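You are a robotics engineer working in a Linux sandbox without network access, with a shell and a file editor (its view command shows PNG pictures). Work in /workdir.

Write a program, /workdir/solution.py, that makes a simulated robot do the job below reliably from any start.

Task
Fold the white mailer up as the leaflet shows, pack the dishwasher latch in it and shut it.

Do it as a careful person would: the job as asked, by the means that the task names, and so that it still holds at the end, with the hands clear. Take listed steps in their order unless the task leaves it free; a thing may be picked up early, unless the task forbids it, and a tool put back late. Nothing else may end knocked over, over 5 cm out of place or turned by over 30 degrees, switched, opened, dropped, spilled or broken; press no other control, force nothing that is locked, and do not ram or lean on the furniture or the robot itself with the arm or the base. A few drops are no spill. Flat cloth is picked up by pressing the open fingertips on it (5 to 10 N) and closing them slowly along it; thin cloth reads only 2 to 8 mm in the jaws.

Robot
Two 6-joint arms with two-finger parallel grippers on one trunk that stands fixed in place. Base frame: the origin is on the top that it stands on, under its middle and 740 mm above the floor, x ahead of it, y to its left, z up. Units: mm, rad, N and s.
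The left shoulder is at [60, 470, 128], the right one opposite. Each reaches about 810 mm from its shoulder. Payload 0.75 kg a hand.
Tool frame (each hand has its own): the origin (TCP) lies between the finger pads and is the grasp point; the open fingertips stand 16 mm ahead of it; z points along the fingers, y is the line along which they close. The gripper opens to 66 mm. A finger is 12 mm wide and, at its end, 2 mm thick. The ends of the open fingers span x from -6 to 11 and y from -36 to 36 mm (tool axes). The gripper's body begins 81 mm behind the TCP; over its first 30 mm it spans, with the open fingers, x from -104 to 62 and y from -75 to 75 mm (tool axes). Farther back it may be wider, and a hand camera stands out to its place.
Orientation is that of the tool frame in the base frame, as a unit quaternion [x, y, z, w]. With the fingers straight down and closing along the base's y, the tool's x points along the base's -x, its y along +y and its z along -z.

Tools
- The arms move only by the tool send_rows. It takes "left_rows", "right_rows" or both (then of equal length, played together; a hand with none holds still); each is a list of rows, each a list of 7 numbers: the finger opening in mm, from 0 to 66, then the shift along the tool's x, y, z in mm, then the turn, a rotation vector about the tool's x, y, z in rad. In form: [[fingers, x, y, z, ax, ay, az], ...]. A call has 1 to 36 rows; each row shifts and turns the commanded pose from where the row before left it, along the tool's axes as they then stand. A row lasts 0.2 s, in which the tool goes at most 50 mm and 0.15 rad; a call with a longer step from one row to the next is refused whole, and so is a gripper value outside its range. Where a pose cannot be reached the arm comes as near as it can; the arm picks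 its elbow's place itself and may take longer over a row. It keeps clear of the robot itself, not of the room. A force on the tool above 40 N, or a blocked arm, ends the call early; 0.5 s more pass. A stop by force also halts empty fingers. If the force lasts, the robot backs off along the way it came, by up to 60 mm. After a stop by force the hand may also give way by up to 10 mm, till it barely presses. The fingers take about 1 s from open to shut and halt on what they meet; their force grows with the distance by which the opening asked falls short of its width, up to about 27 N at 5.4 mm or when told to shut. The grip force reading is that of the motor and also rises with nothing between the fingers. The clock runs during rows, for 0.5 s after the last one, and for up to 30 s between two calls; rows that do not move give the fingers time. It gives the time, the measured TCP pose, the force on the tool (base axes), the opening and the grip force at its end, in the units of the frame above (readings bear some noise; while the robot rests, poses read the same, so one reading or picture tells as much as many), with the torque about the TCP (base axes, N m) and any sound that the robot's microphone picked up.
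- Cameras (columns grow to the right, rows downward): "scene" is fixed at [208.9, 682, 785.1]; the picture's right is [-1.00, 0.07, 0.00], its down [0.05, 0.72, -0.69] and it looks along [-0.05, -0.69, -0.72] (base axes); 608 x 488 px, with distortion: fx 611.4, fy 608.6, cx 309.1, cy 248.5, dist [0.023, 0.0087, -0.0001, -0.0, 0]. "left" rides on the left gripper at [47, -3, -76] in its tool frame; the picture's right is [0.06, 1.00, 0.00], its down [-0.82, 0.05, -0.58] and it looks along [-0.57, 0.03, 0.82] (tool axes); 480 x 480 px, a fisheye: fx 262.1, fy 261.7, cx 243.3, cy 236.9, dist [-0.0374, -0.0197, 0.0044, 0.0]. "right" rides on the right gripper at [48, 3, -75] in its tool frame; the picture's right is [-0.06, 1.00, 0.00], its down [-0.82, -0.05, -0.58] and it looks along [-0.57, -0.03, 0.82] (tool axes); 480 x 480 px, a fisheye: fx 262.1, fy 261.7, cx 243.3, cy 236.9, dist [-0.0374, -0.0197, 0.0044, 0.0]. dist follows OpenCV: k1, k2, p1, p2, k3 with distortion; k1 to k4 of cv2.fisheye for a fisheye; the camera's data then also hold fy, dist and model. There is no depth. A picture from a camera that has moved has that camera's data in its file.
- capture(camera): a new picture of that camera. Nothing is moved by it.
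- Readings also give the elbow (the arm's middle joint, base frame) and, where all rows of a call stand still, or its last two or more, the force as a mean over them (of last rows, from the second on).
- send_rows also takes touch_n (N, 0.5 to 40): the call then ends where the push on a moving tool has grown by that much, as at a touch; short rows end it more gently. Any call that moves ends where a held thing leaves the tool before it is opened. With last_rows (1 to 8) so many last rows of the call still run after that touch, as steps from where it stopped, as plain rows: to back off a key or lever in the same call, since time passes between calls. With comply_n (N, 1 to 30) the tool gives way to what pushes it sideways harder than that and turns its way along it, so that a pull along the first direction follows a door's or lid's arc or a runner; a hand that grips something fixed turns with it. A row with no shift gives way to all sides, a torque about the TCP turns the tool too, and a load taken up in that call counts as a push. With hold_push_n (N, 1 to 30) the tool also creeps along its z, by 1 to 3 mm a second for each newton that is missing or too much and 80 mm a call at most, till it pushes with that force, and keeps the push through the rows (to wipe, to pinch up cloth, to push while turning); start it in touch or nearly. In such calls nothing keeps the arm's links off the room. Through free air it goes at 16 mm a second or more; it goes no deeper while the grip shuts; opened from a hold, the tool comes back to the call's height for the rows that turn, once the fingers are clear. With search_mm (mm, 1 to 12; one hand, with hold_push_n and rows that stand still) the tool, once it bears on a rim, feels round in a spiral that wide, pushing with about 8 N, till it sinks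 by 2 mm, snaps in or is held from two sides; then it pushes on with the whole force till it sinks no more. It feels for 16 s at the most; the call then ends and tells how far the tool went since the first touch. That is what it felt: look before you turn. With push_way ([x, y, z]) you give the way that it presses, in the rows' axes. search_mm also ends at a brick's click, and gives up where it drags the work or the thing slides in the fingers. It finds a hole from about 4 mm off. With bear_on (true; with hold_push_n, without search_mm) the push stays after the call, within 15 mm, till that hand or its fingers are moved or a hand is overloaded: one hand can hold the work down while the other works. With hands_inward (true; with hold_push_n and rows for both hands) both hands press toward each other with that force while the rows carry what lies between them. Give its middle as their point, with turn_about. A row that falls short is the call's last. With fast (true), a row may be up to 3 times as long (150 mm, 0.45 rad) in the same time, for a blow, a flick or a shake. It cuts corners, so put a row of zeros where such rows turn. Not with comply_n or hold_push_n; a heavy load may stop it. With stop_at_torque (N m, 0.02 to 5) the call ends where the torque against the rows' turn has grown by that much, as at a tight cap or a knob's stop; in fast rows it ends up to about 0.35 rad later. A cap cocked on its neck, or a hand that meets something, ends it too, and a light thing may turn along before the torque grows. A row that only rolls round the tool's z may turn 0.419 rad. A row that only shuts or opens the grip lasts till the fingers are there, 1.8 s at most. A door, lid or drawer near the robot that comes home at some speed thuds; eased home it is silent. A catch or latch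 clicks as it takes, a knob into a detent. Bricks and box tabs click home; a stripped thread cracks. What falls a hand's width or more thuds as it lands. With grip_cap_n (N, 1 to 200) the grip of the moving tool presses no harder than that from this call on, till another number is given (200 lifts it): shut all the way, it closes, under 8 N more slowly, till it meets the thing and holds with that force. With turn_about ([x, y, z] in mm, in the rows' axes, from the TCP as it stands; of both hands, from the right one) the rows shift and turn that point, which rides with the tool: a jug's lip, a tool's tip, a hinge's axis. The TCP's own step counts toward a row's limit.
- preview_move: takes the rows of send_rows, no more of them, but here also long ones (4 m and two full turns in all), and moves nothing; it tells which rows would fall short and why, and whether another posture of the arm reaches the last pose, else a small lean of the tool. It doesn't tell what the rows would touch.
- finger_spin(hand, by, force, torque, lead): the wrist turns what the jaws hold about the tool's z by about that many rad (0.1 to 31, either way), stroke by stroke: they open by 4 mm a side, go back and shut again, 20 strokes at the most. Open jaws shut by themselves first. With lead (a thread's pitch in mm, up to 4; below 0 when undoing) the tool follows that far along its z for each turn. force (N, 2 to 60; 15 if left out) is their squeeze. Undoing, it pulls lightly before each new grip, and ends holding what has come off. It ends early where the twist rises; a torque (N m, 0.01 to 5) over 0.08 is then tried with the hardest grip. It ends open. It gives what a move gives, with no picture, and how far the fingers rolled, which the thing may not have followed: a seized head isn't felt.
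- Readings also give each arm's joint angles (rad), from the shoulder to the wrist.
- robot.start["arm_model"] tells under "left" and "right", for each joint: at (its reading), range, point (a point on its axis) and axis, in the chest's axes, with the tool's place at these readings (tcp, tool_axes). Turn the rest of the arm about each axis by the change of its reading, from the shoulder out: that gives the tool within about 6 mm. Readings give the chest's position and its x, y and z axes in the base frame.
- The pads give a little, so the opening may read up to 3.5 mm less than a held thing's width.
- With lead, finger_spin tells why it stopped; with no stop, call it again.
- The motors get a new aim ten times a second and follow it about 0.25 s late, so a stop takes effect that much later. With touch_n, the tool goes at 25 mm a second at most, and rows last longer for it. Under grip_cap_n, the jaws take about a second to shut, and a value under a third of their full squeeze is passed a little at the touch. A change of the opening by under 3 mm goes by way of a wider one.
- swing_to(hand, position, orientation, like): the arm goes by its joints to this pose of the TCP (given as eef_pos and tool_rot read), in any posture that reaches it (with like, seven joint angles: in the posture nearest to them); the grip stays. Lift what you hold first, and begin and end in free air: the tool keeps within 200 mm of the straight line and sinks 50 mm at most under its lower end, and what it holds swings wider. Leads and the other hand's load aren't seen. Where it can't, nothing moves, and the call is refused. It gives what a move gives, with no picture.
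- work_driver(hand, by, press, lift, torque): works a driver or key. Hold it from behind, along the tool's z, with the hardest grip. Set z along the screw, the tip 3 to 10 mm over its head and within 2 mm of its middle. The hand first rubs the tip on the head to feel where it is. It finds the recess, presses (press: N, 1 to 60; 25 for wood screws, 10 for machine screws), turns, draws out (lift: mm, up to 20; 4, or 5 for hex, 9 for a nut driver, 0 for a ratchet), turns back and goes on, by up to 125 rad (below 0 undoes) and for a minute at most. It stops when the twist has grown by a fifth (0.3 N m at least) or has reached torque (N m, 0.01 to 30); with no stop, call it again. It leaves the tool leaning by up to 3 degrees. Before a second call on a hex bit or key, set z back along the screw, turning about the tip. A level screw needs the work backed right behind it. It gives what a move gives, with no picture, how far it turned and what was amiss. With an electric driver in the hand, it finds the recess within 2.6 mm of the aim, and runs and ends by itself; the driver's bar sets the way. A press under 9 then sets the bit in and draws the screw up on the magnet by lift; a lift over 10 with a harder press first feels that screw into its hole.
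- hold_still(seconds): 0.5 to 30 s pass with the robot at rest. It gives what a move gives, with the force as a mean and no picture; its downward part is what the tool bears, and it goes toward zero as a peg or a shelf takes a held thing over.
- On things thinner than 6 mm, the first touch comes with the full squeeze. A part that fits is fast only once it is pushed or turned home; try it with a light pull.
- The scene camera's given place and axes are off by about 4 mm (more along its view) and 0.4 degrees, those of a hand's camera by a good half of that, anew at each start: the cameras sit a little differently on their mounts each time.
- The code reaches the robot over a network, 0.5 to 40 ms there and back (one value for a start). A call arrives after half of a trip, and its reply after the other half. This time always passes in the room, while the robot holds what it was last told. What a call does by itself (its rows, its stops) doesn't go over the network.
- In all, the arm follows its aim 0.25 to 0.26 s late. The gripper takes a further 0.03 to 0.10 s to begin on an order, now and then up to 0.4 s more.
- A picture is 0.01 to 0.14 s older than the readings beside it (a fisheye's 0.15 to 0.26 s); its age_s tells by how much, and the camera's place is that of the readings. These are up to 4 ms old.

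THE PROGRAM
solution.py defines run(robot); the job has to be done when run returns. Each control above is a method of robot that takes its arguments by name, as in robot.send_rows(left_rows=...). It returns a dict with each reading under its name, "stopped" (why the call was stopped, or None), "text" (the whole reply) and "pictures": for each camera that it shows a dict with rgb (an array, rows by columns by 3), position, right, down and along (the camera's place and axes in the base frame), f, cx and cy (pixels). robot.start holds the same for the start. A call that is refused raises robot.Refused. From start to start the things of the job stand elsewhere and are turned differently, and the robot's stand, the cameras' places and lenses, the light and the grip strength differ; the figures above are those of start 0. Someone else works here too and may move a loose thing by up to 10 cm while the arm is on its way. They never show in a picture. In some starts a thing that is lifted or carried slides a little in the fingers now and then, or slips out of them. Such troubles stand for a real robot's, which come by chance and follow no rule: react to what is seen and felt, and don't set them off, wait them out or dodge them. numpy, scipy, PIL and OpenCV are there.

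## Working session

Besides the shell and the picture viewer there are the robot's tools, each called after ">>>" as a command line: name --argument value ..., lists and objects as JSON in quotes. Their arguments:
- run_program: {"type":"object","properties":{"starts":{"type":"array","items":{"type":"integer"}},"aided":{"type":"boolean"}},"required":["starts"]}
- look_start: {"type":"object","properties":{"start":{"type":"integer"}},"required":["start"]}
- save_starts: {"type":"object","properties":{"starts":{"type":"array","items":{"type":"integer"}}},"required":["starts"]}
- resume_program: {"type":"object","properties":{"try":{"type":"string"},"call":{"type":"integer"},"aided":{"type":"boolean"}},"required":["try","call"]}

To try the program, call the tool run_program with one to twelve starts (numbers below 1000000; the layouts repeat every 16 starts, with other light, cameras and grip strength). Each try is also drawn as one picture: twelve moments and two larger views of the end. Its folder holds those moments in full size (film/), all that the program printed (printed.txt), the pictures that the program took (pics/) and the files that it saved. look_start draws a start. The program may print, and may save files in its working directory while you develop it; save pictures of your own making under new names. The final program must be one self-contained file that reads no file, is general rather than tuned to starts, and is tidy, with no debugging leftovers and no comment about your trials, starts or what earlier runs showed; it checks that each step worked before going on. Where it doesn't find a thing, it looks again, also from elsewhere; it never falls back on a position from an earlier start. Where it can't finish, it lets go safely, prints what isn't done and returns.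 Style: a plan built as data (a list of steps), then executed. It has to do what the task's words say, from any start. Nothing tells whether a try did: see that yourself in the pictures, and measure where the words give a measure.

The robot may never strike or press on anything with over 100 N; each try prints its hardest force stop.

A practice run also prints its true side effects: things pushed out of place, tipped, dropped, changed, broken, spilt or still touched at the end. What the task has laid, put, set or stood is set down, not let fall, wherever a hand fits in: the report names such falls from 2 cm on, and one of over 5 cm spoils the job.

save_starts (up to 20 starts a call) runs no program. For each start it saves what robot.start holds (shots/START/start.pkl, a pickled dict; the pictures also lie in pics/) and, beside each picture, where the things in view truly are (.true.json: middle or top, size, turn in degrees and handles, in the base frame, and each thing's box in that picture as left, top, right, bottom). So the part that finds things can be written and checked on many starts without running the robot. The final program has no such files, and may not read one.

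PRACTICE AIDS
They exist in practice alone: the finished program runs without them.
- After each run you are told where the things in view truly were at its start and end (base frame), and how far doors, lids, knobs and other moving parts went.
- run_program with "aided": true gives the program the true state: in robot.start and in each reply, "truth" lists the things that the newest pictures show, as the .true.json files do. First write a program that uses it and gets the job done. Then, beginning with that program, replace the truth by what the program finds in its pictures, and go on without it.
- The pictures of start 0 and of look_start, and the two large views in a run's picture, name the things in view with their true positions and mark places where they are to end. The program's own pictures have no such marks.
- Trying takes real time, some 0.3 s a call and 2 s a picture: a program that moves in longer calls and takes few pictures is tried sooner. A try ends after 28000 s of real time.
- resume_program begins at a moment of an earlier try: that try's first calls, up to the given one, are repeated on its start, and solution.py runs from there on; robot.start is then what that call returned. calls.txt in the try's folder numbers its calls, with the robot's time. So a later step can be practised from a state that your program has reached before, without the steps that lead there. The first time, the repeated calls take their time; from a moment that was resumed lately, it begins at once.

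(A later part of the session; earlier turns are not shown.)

```bash
cd /workdir && sed -n 1330,1731p solution.py
```

```text
def move_mailer(job, goal, by, inset=55, via=(), grip_y=22):
    """Carry the mailer by a standing wall to where both hands reach what comes next."""
    grip = side_grip if by == 'side' else lambda *a: front_grip(job.angle('front'), *a, y=grip_y)
    goal = Place(*goal)._replace(x=min(goal[0], job.far_edge() - inset))
    way = [Place(*place) for place in via if place[0] > job.place.x - 30 and place[2] < job.place.yaw + 10] + [goal]
    job.stand_aside(job.hand('far'))
    job.swing_hand(job.hand('near'), [job.world(grip(110, 38)), *(job.world(grip(), at) for at in (job.place, *way))])
    job.go(near=[grip(36, 38)])
    job.go(near=[grip()])
    job.go(40, near=[grip().shifted(z=8)])
    for place in way:
        job.carry(80, place, near=grip().shifted(z=8))
    job.go(30, near=[grip()])
    job.go(near=[grip(36, 38), grip(110, 38)])
    job.look()
    require(job.lies_at(goal, (15, 15, 7)), 'the mailer did not come along')


def fold_back(job):
    """With the blank tilted by its front wall, a finger goes under the lid and folds the back wall up."""
    def under(angle, force=0, y=None):
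        gap, y = np.interp(angle, [20, 80], [OPEN, 36]), y or np.interp(angle, [40, 100], [90, 72])
        R = tool(58, -90, -90) @ Rz(-np.clip(angle, 0, 90))
        c, s = heading(angle)
        up = np.array([s, 0, c])
        slope = np.tan(np.arcsin(heading(58)[0] * max(c, 0)))  # of the finger's flank, which meets the wing's edge
        return Pose([-56.5 - 112 * c, y, 1.5 + 112 * s] - up * (1.5 + (123 - y) * slope), R, gap, force * up,
                    finger(R, -up, gap))

    def low(y, z):
        return under(0).but(p=[-168, y, z])

    def grip(*arguments):
        return front_grip(job.angle('front'), *arguments).mirrored()

    tilted = rolled(grip(), 9, -123, 21)
    job.swing(near=[low(140, 60), low(140, 8), *map(under, range(20, 140, 20))], far=[grip(110, 40), grip(), tilted])
    job.go(near=[low(140, 8)], far=[grip(36, 40)])
    job.go(far=[grip()])
    job.go(40, far=[tilted])
    job.go(60, near=[low(90, 8), low(90, 14)])
    job.go(40, far=[grip()])
    job.go(far=[grip(36, 40), grip(85, 40)])
    on_base, on_side = Pose([10, -45, 4], tool(20, 80, 180), 40), Pose([17, -122, 4], tool(32, 90, 180), 34)
    job.swing(far=[on_base.shifted(z=96), on_base])
    job.hold_down('far', on_base)
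    job.go(60, near=[under(angle, 2) for angle in (20, 40, 60, 82)])
    job.arms.wait(15)
    job.go(60, near=[under(60), under(36)])
    job.go(far=[on_side.shifted(y=77, z=11), on_side.shifted(z=21)])  # makes room for the lid to come over
    job.hold_down('far', on_side)
    job.go(60, near=[under(angle, 2) for angle in (50, 65, 80, 100, 115, 130)] + [under(142, 3)])
    job.arms.wait(25)
    job.go(60, near=[under(angle) for angle in (130, 110, 90, 78)])
    job.go(near=[under(78, y=160)], far=[on_side.shifted(z=6), on_side.shifted(y=-48, z=96)])
    job.go(far=[on_side.shifted(73, -108, 136)])


ON_BASE = Pose([3, -19, 4], tool(25, 118, 195))
ABOVE_BASE = [ON_BASE.shifted(z=6), ON_BASE.shifted(z=26), ON_BASE.shifted(y=-24, z=106)]


def hold_base(job):
    job.swing(far=[ABOVE_BASE[-1], ON_BASE])
    job.hold_down('far', ON_BASE)


def fold_ears(job):
    """A fingertip sweeps each ear far inward, so that it springs back to square."""
    turns = [0, 45, 90, 130, 170]
    ears = [('front', 1, 157, [75, 80, 85, 95, 110], [32, 32, 34, 36, 42]),
            ('back', -1, 150, [95, 65, 58, 45, 42], [42, 38, 36, 34, 38])]
    hold_base(job)
    for wall, sign, farthest, azimuths, tilts in ears:
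        def against(turn, force=0):
            c, s = heading(turn)
            out = np.array([sign * c, s, 0])
            lean = 17 / np.tan(np.radians(job.angle(wall)))
            R = tool(np.interp(turn, turns, tilts), np.interp(turn, turns, azimuths) - 180, 180)
            return Pose([sign * (56.5 + lean - 38 * s), 90 + 38 * c, 17] + 5 * out, R, 0, -force * out)

        beside = against(-25).shifted(y=45)
        job.swing(near=[beside.shifted(z=70), against(0), against(90), against(170)])
        job.go(near=[beside.shifted(z=10), against(-20)])
        job.go(60, near=[against(turn, 2 + (turn > 90)) for turn in (*range(0, 150, 15), farthest)])
        job.arms.wait(10)
        job.go(80, near=[*map(against, range(150, 89, -15)), against(80).shifted(y=90, z=30)])
    behind = Pose([-115, 108, 105], tool(50, -90, 180))  # the back wall has given way: push it upright by the wing
    job.go(near=[behind.shifted(95, 62), behind.shifted(0, 62), behind])
    job.go(60, near=[behind.shifted(63), behind.shifted(30), behind.shifted(30, 62), behind.shifted(115, 92)])
    job.go(far=ABOVE_BASE)


def under_side(angle, reach, force=0, tilt=50, x=10):
    """The outer finger of the open hand under the outer side wall."""
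    R = tool(tilt, -90, -90)
    y, z = [93.4, 1.5] + reach * heading(angle) - 1.5 * heading(angle + 90)
    return Pose([x, y, z], R, OPEN, [0, *force * heading(angle + 90)], finger(R, [0, 1, 0], OPEN))


def crease_side(job, by):
    """With the blank tilted, a finger goes under the side wall; the hand grips it there and creases its top."""
    def grip(*arguments):
        return (side_grip(*arguments) if by == 'side' else front_grip(job.angle('front'), *arguments)).mirrored()

    def astride(wall, top, gap=0, back=-1):
        y, z = [93.4, 1.5] + 51 * heading(wall) + back * heading(top)
        return Pose([10, y, z], tool(90 - top, -90, -90), gap)

    job.arms.clicks = 0
    if job.angle('top') > 28:
        return
    upright = grip() if by == 'side' else front_grip(88).mirrored()
    tilted = rolled(upright, 8, -95, 2) if by == 'side' else rolled(upright, 6, -201, 2)
    job.swing(far=[grip(100, 40), grip()],
              near=[under_side(15, 150, tilt=40), under_side(5, 70), under_side(90, 42, tilt=55), astride(60, 100)])
    job.go(far=[grip(36, 40)], near=[under_side(3, 125)])
    job.go(far=[grip()])
    job.go(40, far=[tilted])
    job.go(60, near=[under_side(5, 75)])
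    job.go(40, far=[upright])
    job.go(far=[upright.but(gap=40), upright.but(gap=40).shifted(z=64)])
    hold_base(job)
    job.go(60, near=[under_side(20, 62, 1), astride(27, 40, 36)])
    job.go(near=[astride(27, 40)])
    job.go(60, near=[astride(22, 65), astride(14, 90), astride(8, 113)])
    job.arms.wait(8)
    job.go(60, near=[astride(20, 108), astride(40, 104), astride(55, 108), astride(35, 96)])
    job.go(near=[astride(28, 88, 36), astride(28, 88, 36, 85)])
    job.go(far=ABOVE_BASE)


def roll_side_over(job):
    """The outer finger raises the side wall, the other rolls its inner half over."""
    def jaws(inner, outer, gap, push):
        dy, dz = np.subtract(inner, outer)
        R, width = tool(np.degrees(np.arctan2(dz, -dy)), -90, -90), np.hypot(dy, dz)
        return Pose([10, *outer], R, width if gap is None else gap, [0, *push], finger(R, [0, 1, 0], width))

    def rolling(wall, bend, outer_reach, inner_reach, gap, push):
        hinge = np.array([93.4, 1.5])
        outer = hinge + outer_reach * heading(wall) + 1.5 * heading(wall - 90)
        knee = hinge + 51 * heading(wall) + 6.7 * heading(wall + min(bend, 100))
        return jaws(knee + inner_reach * heading(wall + bend) + 1.5 * heading(wall + bend - 90), outer, gap, push)

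    def pinch(y, z, gap, force=0):
        return jaws((y - max(gap, 10), z), (y, z), gap, (0, -force))

    def stroke(start, end):
        """Lightly gripped, the inner wall is stroked down toward its slots."""
        job.arms.set_grip(hand, 0, 9)
        job.go(20, near=[pinch(95, start, 0, 14), pinch(95, end, 0, 22)])
        job.arms.wait(1)

    hand, outside = job.hand('near'), under_side(0, 0).but(p=[10, 155, 12])
    job.swing(near=[outside.shifted(y=45, z=90), outside, under_side(88, 42), pinch(96, 9, 27)])
    hold_base(job)
    job.go(near=[outside.shifted(y=45, z=63), outside])
    raised = under_side(88, 43, 6, 60)
    job.go(60, near=[under_side(14, 43), under_side(30, 42, 4), under_side(45, 42, 4), under_side(60, 42, 5),
                     under_side(75, 42, 6, 55), raised, raised.but(gap=46, at=finger(raised.R, [0, 1, 0], 46))])
    job.go(40, near=[rolling(87, 64, 36, 28, 46, (-6, -2)), rolling(86, 82, 30, 29, 46, (-4, -5)),
                     rolling(85, 98, 21, 30, 46, (-3, -7)), rolling(85, 120, 21, 31, None, (-3, -8))])
    job.go(far=ABOVE_BASE)
    # The fingertip stays on the inner wall's face till that is nearly upright: its end would jam on the pad.
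    job.go(40, near=[jaws((69, 32), (96, 21), None, (-3, -6)), jaws((77, 26), (96, 21), None, (-3, -5))])
    stroke(19, 9)
    for z, seconds in ((9, 2), (6, 4), (6, 8)):
        job.go(40, near=[pinch(95, z, 0, 3)])
        job.arms.set_grip(hand, 0)
        job.arms.wait(seconds)
        closed = job.gap('near') < 12
        stroke(z, 3)
        if closed:
            break
    job.go(40, near=[pinch(95, 4, 0, 10)])
    job.arms.set_grip(hand, 24)
    job.go(40, near=[pinch(101, 12, 24), pinch(101, 12, OPEN)], far=[ABOVE_BASE[-1].shifted(y=-50)])
    job.go(near=[pinch(101, 50, OPEN), jaws((48, 100), (108, 72), OPEN, (0, 0))])


def lock_tabs(job):
    """A press on the rolled wall's top drives its tabs home."""
    right = 'far' if job.side > 0 else 'near'  # the right hand has the shorter way to either wall
    for x, y in ((20, 86), (5, 84), (32, 88)):
        if job.arms.clicks:
            break
        on_top = Pose([x, y, 54], Ry(18) @ tool(0, 90 * job.side, 0))
        job.swing(**{right: [on_top.shifted(15, 0, 40), on_top]})
        job.hold_down(right, on_top, 28)
        job.go(**{right: [on_top.shifted(z=6), on_top.shifted(15, 0, 46)]})
    require(job.arms.clicks, 'the tabs did not click home')
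    job.shape = job.expected = job.folded(ROLLED)
    job.look()


def fold_wing(job):
    """A fingertip sweeps the lid's wing far inward, so that it springs back to a little past square."""
    def against(turn, force=0):
        c, s = heading(turn)
        out, turns = np.array([-c, s, 0]), [0, 45, 90, 130, 170]
        back = np.interp(turn, [0, 45], [job.angle('back'), 91.5])  # the push takes the back wall to its stop
        hinge = -56 + np.radians(93.5 * (back - 90) + 43 * max(job.angle('lid'), 0))
        R = tool(np.interp(turn, turns, [68, 68, 66, 64, 62]), np.interp(turn, turns, [112, 95, 75, 60, 45]) - 180, 180)
        return Pose([hinge + 29 * s, 82 + 29 * c, 95] + 4.5 * out, R, 0, -force * out)

    holder = Pose([4, -25, 4], tool(14, 160, 168))
    above = [holder.shifted(z=6), holder.shifted(z=26), holder.shifted(16, 0, 106)]
    job.swing(far=[above[-1], holder])
    job.hold_down('far', holder)
    job.swing(near=[against(-30).shifted(y=60), against(0), against(90), against(160)])
    job.go(near=[against(-25)])
    job.go(50, near=[against(turn, 6) for turn in (*range(0, 151, 15), 162)])
    job.arms.wait(20)
    job.go(80, near=[*map(against, range(150, 74, -15)), against(75).shifted(y=80)])
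    job.go(far=above)


def pack_latch(job):
    def inside(z, gap=0, aside=(0, 0)):
        return job.world(Pose([-2 + 0.2 * (z - 17), 0, z], Ry(15) @ tool(0, -90, 0), gap).shifted(*aside))

    if latch_in_box(job):
        return
    fetch_latch(job)
    job.arms.move(left=[inside(24, aside=(-70, 250)), inside(24, aside=(-20, 225))])
    require_latch_held(job)
    job.arms.move(left=[inside(80, aside=(15, 175)), inside(80)])
    require_latch_held(job)
    job.arms.move(40, left=[inside(16)])
    job.latch = None
    job.arms.move(80, left=[inside(16, 48), inside(90, 48), inside(90, OPEN, (15, 60))])
    job.look()
    require(latch_in_box(job), 'the latch is not seen in the box')


ON_RIM = Pose([5, 89, 54], tool(50, -90, -90))
ABOVE_RIM = [ON_RIM.shifted(z=6), ON_RIM.shifted(y=45, z=46)]


def lid_edge(lid):
    """x and z of the hinge between the lid and its tuck flap."""
    return [-56, 52.7] + 110.3 * heading(90 - lid)


def lid_lean(job):
    return job.angle('back') + job.angle('lid') - 90


def crease_lid(job):
    """The hand grips the tuck flap, creases it, and with it the lid's hinge."""
    def astride(tuck, lid=lid_lean(job), gap=0, back=-1, force=0):
        x, z = lid_edge(lid) + back * heading(90 - lid - tuck)
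        return Pose([x, -45, z], tool(lid + tuck, 180, 90), gap).pressing(force)

    tuck = job.angle('tuck')
    job.swing(near=[ABOVE_RIM[-1], ON_RIM], far=[astride(tuck + 5, gap=40, back=70), *map(astride, (0, 60, 110))])
    job.hold_down('near', ON_RIM, 22)
    job.go(far=[astride(tuck + 3, gap=40, back=10), astride(tuck, gap=40)])
    job.go(far=[astride(tuck)])
    job.go(60, far=[astride(turn, force=6) for turn in (30, 60, 95) if turn > tuck])
    job.go(60, far=[astride(100 - lid, lid, force=3) for lid in (10, 20, 30, 40, 48, 58)])
    job.arms.wait(5)
    job.go(80, far=[astride(42, 45), astride(42, 28)])
    job.go(far=[astride(42, 28, 30), astride(42, 28, 30, 60)], near=ABOVE_RIM)


def shut_lid(job):
    """The front finger bends the tuck flap in behind the front wall, then the other presses the lid home."""
    def leaning(tilt):
        return tool(tilt, 180, 90) @ Ry(-15)  # away from the hand on the rim

    def on_lid(lid, clear=0):
        return lid_edge(lid) - 40 * heading(90 - lid) + (1.5 + clear) * heading(180 - lid)

    def guiding(lid, tuck, clear=5, back=0, extra=0):
        down, out = heading(90 - lid - tuck), heading(180 - lid - tuck)
        tip = lid_edge(lid) + 33 * down + 1.5 * out
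        dx, dz = tip - on_lid(lid, clear)
        R, gap = leaning(max(-12, np.degrees(np.arctan2(-dz, dx)))), min(OPEN, np.hypot(dx, dz))
        # the force that balances the moments in both creases, within what friction bears
        tuck_moment, lid_moment = np.clip((tuck - tuck_rest) * 7, 0, 280), np.clip((lid - lid_rest) * 10, 0, 290)
        normal, (c, s) = tuck_moment / 33, heading(tuck)
        shear = np.clip(((lid_moment - tuck_moment) / 110 - normal * c) / s, -0.6 * normal, 0.6 * normal)
        fx, fz = shear * down - normal * out - extra * heading(180 - lid)
        return Pose([tip[0], 8, tip[1]] - back * R[:, 2], R, gap, [fx, 0, fz], finger(R, [1, 0, 0], gap))

    def pressing(lid, force, tilt=0, gap=62, clear=0):
        (x, z), R = on_lid(lid, clear), leaning(tilt)
        return Pose([x, 8, z], R, gap, at=finger(R, [-1, 0, 0], gap)).pressing(force)

    lid_rest, tuck_rest = lid_lean(job), np.clip(job.angle('tuck'), 30, 50)
    path = [guiding(*np.maximum(angles, (lid_rest + 2, tuck_rest + 2)))
            for angles in ((32, 46), (44, 56), (50, 70), (53, 85), (55, 100), (57, 119), (65, 119), (73, 116))]
    path = [guiding(lid_rest, tuck_rest, 8, 45), guiding(lid_rest, tuck_rest, 8, 8), *path,
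            guiding(75, 112, -1, extra=3), pressing(79, 6, 8, 50), pressing(83, 7)]
    if lid_rest > 70:  # the flap is in already
        path = [pressing(90, 0, clear=80), pressing(80, 0, clear=12)]
    job.swing(near=[ABOVE_RIM[-1], ON_RIM], far=path)
    job.hold_down('near', ON_RIM)
    job.go(60, far=path[1:2])
    job.go(40, far=path[2:] + [pressing(90, 14)])
    job.arms.wait(25)
    job.go(40, far=[pressing(90, 0, clear=7)])
    job.go(far=[pressing(90, 0, clear=80)], near=ABOVE_RIM)


# ---------------------------------------------------------------- the plan

# `folds` gives, for each panel that the step folds, the angles that it may rest at afterwards.
# When a step fails, so many steps before it as `redo` says are done again with it.
# A step with an `edge` is done only where the blank faces that edge of the table.
Step = namedtuple('Step', 'title action side arguments folds redo edge', defaults=(1, {}, {}, 0, None))
Fold = namedtuple('Fold', 'least usual most')
WALL, EAR, WING = Fold(65, 85, 110), Fold(55, 90, 125), Fold(75, 95, 130)
BENT, HIDDEN = Fold(-45, -11, 45), Fold(-np.inf, 90, np.inf)
CREASED = {'outer': Fold(5, 19, 80), 'top': Fold(28, 58, 125)}
ROLLED = {'outer': Fold(72, 90, 108), 'top': HIDDEN, 'inner': HIDDEN, 'front ear': HIDDEN, 'back ear': HIDDEN}
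FRONT = {'front': WALL, 'front ear+': BENT, 'front ear-': BENT}
TRIES = 3
SEARCH = [Step('find the mailer and the latch', find_mailer)]
PLAN = [
    Step('move the leaflet farther off', carry_leaflet, arguments=dict(home=False), edge='near'),
    Step('put the latch aside', put_latch_aside, arguments=dict(spot=LATCH_SPOT), edge='far'),
    Step('slide the blank to the edge of the table', slide_to_edge),
    Step('put the latch aside', put_latch_aside, arguments=dict(spot=Place(330, 380, -45)), edge='near'),
    Step('refine the calibration', refine_calibration, arguments=dict(views=SECOND_VIEWS), edge='far'),
    Step('fold the front wall up', fold_front, -1, folds=FRONT, edge='far'),
    Step('fold the front wall up', turn_front_up, folds=FRONT, edge='near'),
    Step('bring the blank round', move_mailer, edge='near', arguments=dict(
        goal=(225, -45, 62), by='front', via=[(-25, 150, 148), (170, 140, 145), (230, 90, 90)], grip_y=-45)),
    Step('turn the lid to the right hand', move_mailer, -1, dict(goal=(238, -110, 40), by='front', inset=32)),
    Step('refine the calibration', refine_calibration, arguments=dict(views=CALIBRATION_VIEWS), edge='near'),
    Step('fold the back wall up', fold_back, -1, folds={'back': WALL}),
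    Step('turn the left side to the hands', move_mailer, -1, dict(goal=(215, -110, -25), by='front')),
    Step('fold the left ears in', fold_ears, 1, folds={'front ear': EAR, 'back ear': EAR}),
    Step('crease the left wall', crease_side, 1, dict(by='front'), CREASED),
    Step('roll the left wall over', roll_side_over, 1, folds=ROLLED),
    Step('lock the left wall', lock_tabs, 1, redo=1),
    Step('turn the right side to the hands', move_mailer, 1, dict(goal=(222, -5, 25), by='side')),
    Step('fold the right ears in', fold_ears, -1, folds={'front ear': EAR, 'back ear': EAR}),
    Step('crease the right wall', crease_side, -1, dict(by='side'), CREASED),
    Step('roll the right wall over', roll_side_over, -1, folds=ROLLED),
    Step('lock the right wall', lock_tabs, -1, redo=1),
    Step('fold the right wing in', fold_wing, -1, folds={'wing': WING}),
    Step('turn the left side to the hands', move_mailer, 1, dict(goal=(195, -35, -25), by='side')),
    Step('fold the left wing in', fold_wing, 1, folds={'wing': WING}),
    Step('pack the latch', pack_latch),
    Step('crease the lid', crease_lid, folds={'lid': Fold(8, 26, 50), 'tuck': Fold(25, 43, 70)}),
    Step('shut the lid', shut_lid, folds={'lid': Fold(79, 90, 105), 'tuck': HIDDEN}),
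    Step('put the leaflet back', carry_leaflet, arguments=dict(home=True), edge='near'),
]


def perform(job, step):
    job.side = step.side
    job.expected = job.folded(step.folds)
    step.action(job, **step.arguments)
    if step.folds:
        job.look(step.folds)


def recover(job, steps, place):
    """Before the last step is tried again: free the hands, look, and fetch the mailer back if it has been moved."""
    job.back_off()
    if job.edge_x:
        job.look()
        placings = [step for step in steps if step.action in (slide_to_edge, move_mailer)]
        if placings and placings[-1] is not steps[-1] and not job.lies_at(place, (15, 25, 10)):
            perform(job, placings[-1])
    for step in steps[-1 - steps[-1].redo:-1]:
        perform(job, step)


def carry_out(job, steps):
    """Do the steps in order; tells whether all were done."""
    for number, step in enumerate(steps):
        place = job.place
        for attempt in range(TRIES):
            try:
                if attempt:
                    recover(job, steps[:number + 1], place)
                perform(job, step)
                break
            except Failed as trouble:
                print(f'Trying to {step.title}: {trouble}.')
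        else:
            with suppress(Failed):
                job.back_off()
            print('Not done:', '; '.join(left.title for left in steps[number:]))
            return False
    return True


def run(robot):
    job = Job(robot)
    if carry_out(job, SEARCH) and carry_out(job, [step for step in PLAN if step.edge in (None, job.edge)]):
        print('The latch is packed and the mailer is shut.')
    else:
        print('The job is not finished.')
```

```bash
cd /workdir && cat mk.sh && ls src tmp | head -120
```

```text
#!/bin/bash
# mk.sh final | mk.sh TRUTH(0/1) STOP_AT [RESUME state file, @ = start number]
cd /workdir
cat src/p1.py src/p2.py src/p2b.py src/p3.py > solution.py
[ "$1" = final ] && exit
r=None; [ -n "$3" ] && r="'/workdir/$3'" && python3 -c "
import pickle,glob
print('resume at',[(f.split('/')[-2],pickle.load(open(f,'rb'))['call']) for f in sorted(glob.glob($r.replace('@','*')))])"
echo "TRUTH=$1; STOP_AT=${2:-99}; RESUME=$r" >> solution.py; cat src/dv.py >> solution.py
src:
dv.py
p1.py
p2.py
p2b.py
p3.py

tmp:
a.png
b.png
cal.pkl
cal2.pkl
dry3.py
e.py
ed.py
ed1.py
ed2.py
exp017.py
exp019.py
exp022.py
exp024.py
exp025.py
exp026.py
exp028.py
exp031.py
exp034.py
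leaf.png
log.txt
low.pkl
m.png
m0.png
m1.png
m2.png
m3.png
p3_a.py
poses.pkl
reach1.py
rect.png
stages037.py
stages_062.py
t20.pkl
v73
v74
v75
v78
v79
```

```bash
cd /workdir; cat replay.py; cat src/dv.py; cat tmp/ed.py; head -5 runs/080_start125/calls.txt | cut -c1-300; ls runs/080_start125/pics | tail -50; ls runs/080_start122/pics | tail -50
```

```text
"""replay.py RUNDIR: rerun a final-build try on its recorded pictures (fake kinematics); dumps each look"""
import sys,pickle,glob,json,os,numpy as np
from PIL import Image
D=sys.argv[1]; exec(open(D+'/solution.py').read())
S=pickle.load(open('/workdir/shots/12/start.pkl','rb')); MOUNT={}
for h in SIDE:
    c=S['pictures'][h]; R=Rotation.from_quat(S[h+'_tool_rot']).as_matrix(); A=np.stack([c['right'],c['down'],c['along']],1)
    MOUNT[h]=R.T@(np.array(c['position'])-S[h+'_eef_pos']),R.T@Rotation.from_matrix(A).as_matrix()
FILES=[f for f in sorted(glob.glob(D+'/pics/*.json')) if not os.path.basename(f).startswith('000')]
class Fake:
    class Refused(Exception): pass
    def __init__(s): s.start=S; s.r=dict(S,text='',heard='click' ,stopped=None); s.q={h:np.delete(S[h+'_joint angles'],2) for h in SIDE}; s.cmd={h:forward(h,s.q[h]) for h in SIDE}
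    def set(s,h,near=None):
        sol=inverse(h,*s.cmd[h])
        if not sol: return
        q=nearest(sol,s.q[h] if near is None else near); q=q+slack(h,q)[0]; s.q[h]=q; p,R=forward(h,q)
        s.r[h+'_eef_pos']=p.tolist(); s.r[h+'_tool_rot']=Rotation.from_matrix(R).as_quat().tolist(); s.r[h+'_joint angles']=np.insert(q,2,0).tolist()
    def send_rows(s,**kw):
        for h in SIDE:
            for r in kw.get(h+'_rows',[]):
                p,R=s.cmd[h]; s.cmd[h]=(p+R@r[1:4],R@rot(r[4:])); s.set(h); s.r[h+'_finger_gap']=r[0]
        return dict(s.r)
    def swing_to(s,hand,position,orientation,like):
        s.cmd[hand]=(np.array(position),Rotation.from_quat(orientation).as_matrix()); s.set(hand,np.delete(like,2)); return dict(s.r)
    def hold_still(s,seconds): return dict(s.r)
def shots(job,*hands):
    out=[]
    for h in hands:
        f=FILES.pop(0); assert h in os.path.basename(f),(h,f); c=json.load(open(f)); c['rgb']=np.array(Image.open(f[:-4]+'png').convert('RGB')); c['position']=np.array(c['position'])
        R=Rotation.from_matrix(np.stack([c['right'],c['down'],c['along']],1)).as_matrix()@MOUNT[h][1].T; arm=job.arms.arm[h]
        q=nearest(inverse(h,c['position']-R@MOUNT[h][0],R),arm.q)
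        if abs(q-arm.q).max()>.06: print('  differs',f[-14:],np.round(q-arm.q,2))
        arm.q=q; out.append(Shot(arm,c)); LAST[0]=os.path.basename(f)[:3]
    return out
LAST=['']; Job.shots=shots; require_latch_held=lambda job:None
Job.hold_down=lambda job,role,pose,force=25: job.go(**{role:[pose]})
_track=track; _lik=likeness; Q=[0]
def likeness(*a): Q[0]=_lik(*a); return Q[0]
def track(shots,edge,place,*g):
    pickle.dump(dict(place=tuple(place),guesses=g,edge=edge,shots=[(s.arm.hand,s.q,s.arm.offsets,s.arm.mount,s.lens) for s in shots]),open(f'{D}/look{LAST[0]}.pkl','wb'))
    r=_track(shots,edge,place,*g); print(LAST[0],'q%.2f'%Q[0],r and (np.round(r[0],1),{k:round(v) for k,v in r[1].items() if abs(v)>2}),flush=True); return r
_p=perform
def perform(job,step): print('--',step.title,*[np.degrees(a.offsets).round(1) for a in job.arms.arm.values()]*(step.action is fold_front)); _p(job,step)
_lt=lock_tabs
def _l(job): job.shape=job.expected=job.folded(ROLLED); job.look()
PLAN[:]=[s._replace(action=_l) if s.action is lock_tabs else s for s in PLAN]
run(Fake())


# ======== DEV wrapper
import pickle as _pk, time as _tm, os as _os
if RESUME: RESUME=RESUME.replace('@',re.search(r'start(\d+)',_os.getcwd())[1])
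_LOG=open('log.txt','a')
def log(*a): print(*a,file=_LOG,flush=True)
_NAMES={'front wall':'front','back wall':'back','lid':'lid','tuck flap':'tuck'}
for _s,_k in(('left','-'),('right','+')):
    for _a,_b in(('front ear','front ear'),('back ear','back ear'),('outer wall','outer'),('wall top','top'),('inner wall','inner'),('lid wing','wing')): _NAMES[f'{_s} {_a}']=_b+_k
_AB=lambda k:''.join(w[0] for w in k.rstrip('+-').split()).upper()+k[len(k.rstrip('+-')):] if k not in('tuck',) else 'Tk'
def _sh(s): return ' '.join(f'{_AB(k)}{v:.0f}' for k,v in s.items() if abs(v)>=2.5)
def _I(v,d=0): return '('+' '.join(f'{x:.{d}f}' for x in v)+')'
class _Robot:
    def __init__(s,robot,base): s.robot=robot; s.n=base; s.start=robot.start; s.Refused=robot.Refused; s.place=None; s.shape={}; s.latch=None; s.tilt=0; s.fresh=set(); s.see(robot.start)
    def see(s,r):
        for t in r.get('truth') or []:
            n=t['name']
            if n=='white mailer': s.place=np.array([*t['centre'][:2],(t['yaw']+90)%360-180]); s.tilt=t.get('tilt',0)
            elif n=='dishwasher latch': s.latch=[*t['centre'],t['yaw']]
            elif n[13:] in _NAMES and 'now' in t: s.shape[_NAMES[n[13:]]]=t['now']
    def __getattr__(s,k):
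        def f(**kw):
            s.n+=1
            try: r=getattr(s.robot,k)(**kw)
            except s.Refused as e: log('   refused',s.n,k,str(e)[:150]); raise
            s.see(r)
            if r.get('stopped'): log('   STOP',s.n,r['stopped'][:120])
            open('texts.txt','a').write(f'## {s.n} {k}\n'+r.get('text','').split('truth')[0][:1500]+'\n')
            if 'out of reach' in r.get('text',''): log('   SHORT',s.n,re.search('.*out of reach.*',r['text'])[0][:150])
            if r.get('heard'): log('   heard',s.n,r['heard'])
            return r
        return f
_D=dict(looks=[],off=np.zeros(3),n=0)
def _state(job): return (_I(job.robot.place)+(f' t{job.robot.tilt}' if job.robot.tilt else '')+' '+_sh(job.robot.shape)) if job.robot.place is not None else ''
_go=Job.go
def _go2(job,speed=120,**paths):
    _go(job,speed,**paths)
    M=Rz(job.place.yaw); log('     go',job.robot.n,*[r[0]+_I(M.T@job.arms.arm[job.hand(r)].miss()*[1,job.side,1])+f'g{job.gap(r):.1f}' for r in paths],_state(job))
Job.go=_go2
_track=track
_lik=likeness
def likeness(*a): _D['q']=_lik(*a); return _D['q']
def track(shots,edge,place,*guesses):
    job=_D['job']; R=job.robot; t0=_tm.time()
    rec=dict(call=R.n,title=_D['title'],place=tuple(place),guesses=guesses,true=(R.place,dict(R.shape)),edge=edge,shots=[(s.arm.hand,s.q,s.arm.offsets,s.arm.mount,s.lens) for s in shots])
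    _pk.dump(rec,open(f'look{R.n:03d}.pkl','wb'))
    found=_track(shots,edge,place,*guesses); q=_D.get('q',0)
    if R.place is None: log('   saw',R.n,'q%.2f'%q,found and _I(found[0])+' '+_sh(found[1])); return found
    err=np.subtract(found[0],R.place) if found else np.full(3,99); bad={k:(v,R.shape[k]) for k,v in (found[1] if found else {}).items() if k in R.shape and abs(v-R.shape[k])>7}
    log('   saw',R.n,'q%.2f'%q,'err',_I(err,1),*[f'{_AB(k)}{a:.0f}/{b:.0f}' for k,(a,b) in bad.items()],'| true',_state(job))
    if TRUTH and (abs(err-_D['off']).max()>6 or any(abs(a-b)>25 for a,b in bad.values())):
        log('   OVERRIDE'); return Place(*(R.place+_D['off'])),{**guesses[0],**R.shape}
    return found
_cs=calibration_series
def calibration_series(job,views):
    n=len(sum(job.series,[]))
    try: _cs(job,views)
    finally:
        _,m=calibrate(job.arms.arm,job.series,job.places)
        log('   calib',len(m),'views, misfit max %.1f'%m.max(),_I(job.place,1),*[_I(np.degrees(a.offsets),1) for a in job.arms.arm.values()])
        if job.robot.place is not None: _D['off']=np.subtract(job.place,job.robot.place); log('   err',_I(_D['off'],1))
_sl=search_latch
def search_latch(shot,near=None,*a,**k):
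    r=_sl(shot,near,*a,**k); _pk.dump(dict(shots=[(shot.arm.hand,shot.q,shot.arm.offsets,shot.arm.mount,shot.lens)],near=near and tuple(near),true=_D['job'].robot.latch),open(f'latch{_D["job"].robot.n:03d}{shot.arm.hand[0]}{abs(shot.q[0]):.2f}.pkl','wb')); log('   latch',_D['job'].robot.n,'%.2f'%r[0],_I(r[1]),'true',_D['job'].robot.latch); return r
_no=lambda step:[s is step for s in SEARCH+PLAN].index(True)
_sle=search_leaflet
def search_leaflet(shots,hidden,margin):
    r=_sle(shots,hidden,margin); _pk.dump(dict(shots=[(s.arm.hand,s.q,s.arm.offsets,s.arm.mount,s.lens) for s in shots],hidden=hidden),open(f'leaf{_D["job"].robot.n:03d}.pkl','wb')); log('   leaflet',_D['job'].robot.n,r and _I(r,1)); return r
_mv=Arms.move
def _mv2(arms,speed=120,**paths):
    _mv(arms,speed,**paths)
    if 'leaflet' in _D.get('title',''): log('     mv',arms.robot.n,*[h[0]+_I(arms.arm[h].miss())+f'g{arms.arm[h].gap:.1f}' for h in paths])
Arms.move=_mv2
_perform=perform
def perform(job,step):
    i=_no(step); _D['title']=step.title
    if i==STOP_AT: raise SystemExit
    log(f'-- {i} {step.title}, after call {job.robot.n}',f'edge {job.edge} {job.edge_x} leaflet {job.leaflet}' if i<5 else '')
    _pk.dump(dict(call=job.robot.n,place=job.place and tuple(job.place),shape=job.shape,latch=job.latch and tuple(job.latch),edge=job.edge,edge_x=job.edge_x,leaflet=job.leaflet and tuple(job.leaflet),home=job.leaflet_home and tuple(job.leaflet_home),off=_D['off'],places=[tuple(p) for p in job.places],
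        series=[[(g.shot.arm.hand,g.shot.q,g.shot.given,g.camera,g.weight) for g in s] for s in job.series],cal={h:(a.offsets,a.mount) for h,a in job.arms.arm.items()}),open(f'state{i:02d}.pkl','wb')) if not _os.path.exists(f'state{i:02d}.pkl') else None
    try: _perform(job,step)
    except Failed as e: log('   FAILED',job.robot.n,e,_state(job)); raise
_rec=recover
def recover(job,*a):
    try: _rec(job,*a)
    except Failed as e: log('   RECOVER FAILED',job.robot.n,e); raise
_init=Job.__init__
def _init2(job,robot):
    _init(job,robot); _D['job']=job
    if RESUME:
        S=_pk.load(open(RESUME,'rb')); job.robot.n=S['call']
        job.place=S['place'] and Place(*S['place']); job.shape=S['shape']; job.latch=S['latch'] and Place(*S['latch']); job.edge=S['edge']; job.edge_x=S['edge_x']; job.leaflet=S['leaflet'] and Place(*S['leaflet']); job.leaflet_home=S['home'] and Place(*S['home']); _D['off']=S['off']; job.places=[Place(*p) for p in S['places']]
        for h,a in job.arms.arm.items(): a.offsets,a.mount=S['cal'][h]
        def mk(h,q,given,cam,w): s=Shot.__new__(Shot); s.arm,s.q,s.given=job.arms.arm[h],q,given; return Sighting(s,cam,w)
        job.series=[[mk(*g) for g in s] for s in S['series']]
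        job.expected=job.shape; job.arms.settle()
Job.__init__=_init2
_run=run
def run(robot):
    global perform
    first=int(RESUME[-6:-4]) if RESUME else 0; inner=perform
    perform=lambda job,step: inner(job,step) if _no(step)>=first else None
    try: _run(_Robot(robot,0))
    except SystemExit: pass
    log('-- end after call',_D['job'].robot.n,_state(_D['job']))
def edit(path,pairs):
    s=open(path).read()
    for old,new in pairs:
        if isinstance(old,tuple):
            a=s.index(old[0]); b=s.index(old[1],a); s=s[:a]+new+s[b:]
        else:
            assert s.count(old)==1,(s.count(old),old); s=s.replace(old,new)
    open(path,'w').write(s)
1 1.5 s swing_to
2 2.7 s swing_to
3 3.7 s hold_still
4 3.8 s capture
5 3.9 s capture
245_right.json
245_right.png
271_left.json
271_left.png
272_right.json
272_right.png
300_left.json
300_left.png
301_right.json
301_right.png
306_left.json
306_left.png
307_right.json
307_right.png
311_left.json
311_left.png
312_right.json
312_right.png
320_left.json
320_left.png
321_right.json
321_right.png
325_left.json
325_left.png
326_right.json
326_right.png
330_left.json
330_left.png
331_right.json
331_right.png
336_left.json
336_left.png
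337_right.json
337_right.png
345_left.json
345_left.png
346_right.json
346_right.png
350_left.json
350_left.png
351_right.json
351_right.png
355_left.json
355_left.png
356_right.json
356_right.png
360_left.json
360_left.png
361_right.json
361_right.png
324_right.json
324_right.png
354_left.json
354_left.png
355_right.json
355_right.png
359_left.json
359_left.png
360_right.json
360_right.png
365_left.json
365_left.png
366_right.json
366_right.png
374_left.json
374_left.png
375_right.json
375_right.png
409_left.json
409_left.png
410_right.json
410_right.png
414_left.json
414_left.png
415_right.json
415_right.png
419_left.json
419_left.png
420_right.json
420_right.png
428_left.json
428_left.png
429_right.json
429_right.png
444_left.json
444_left.png
445_right.json
445_right.png
478_left.json
478_left.png
479_right.json
479_right.png
483_left.json
483_left.png
484_right.json
484_right.png
489_left.json
489_left.png
490_right.json
490_right.png
```

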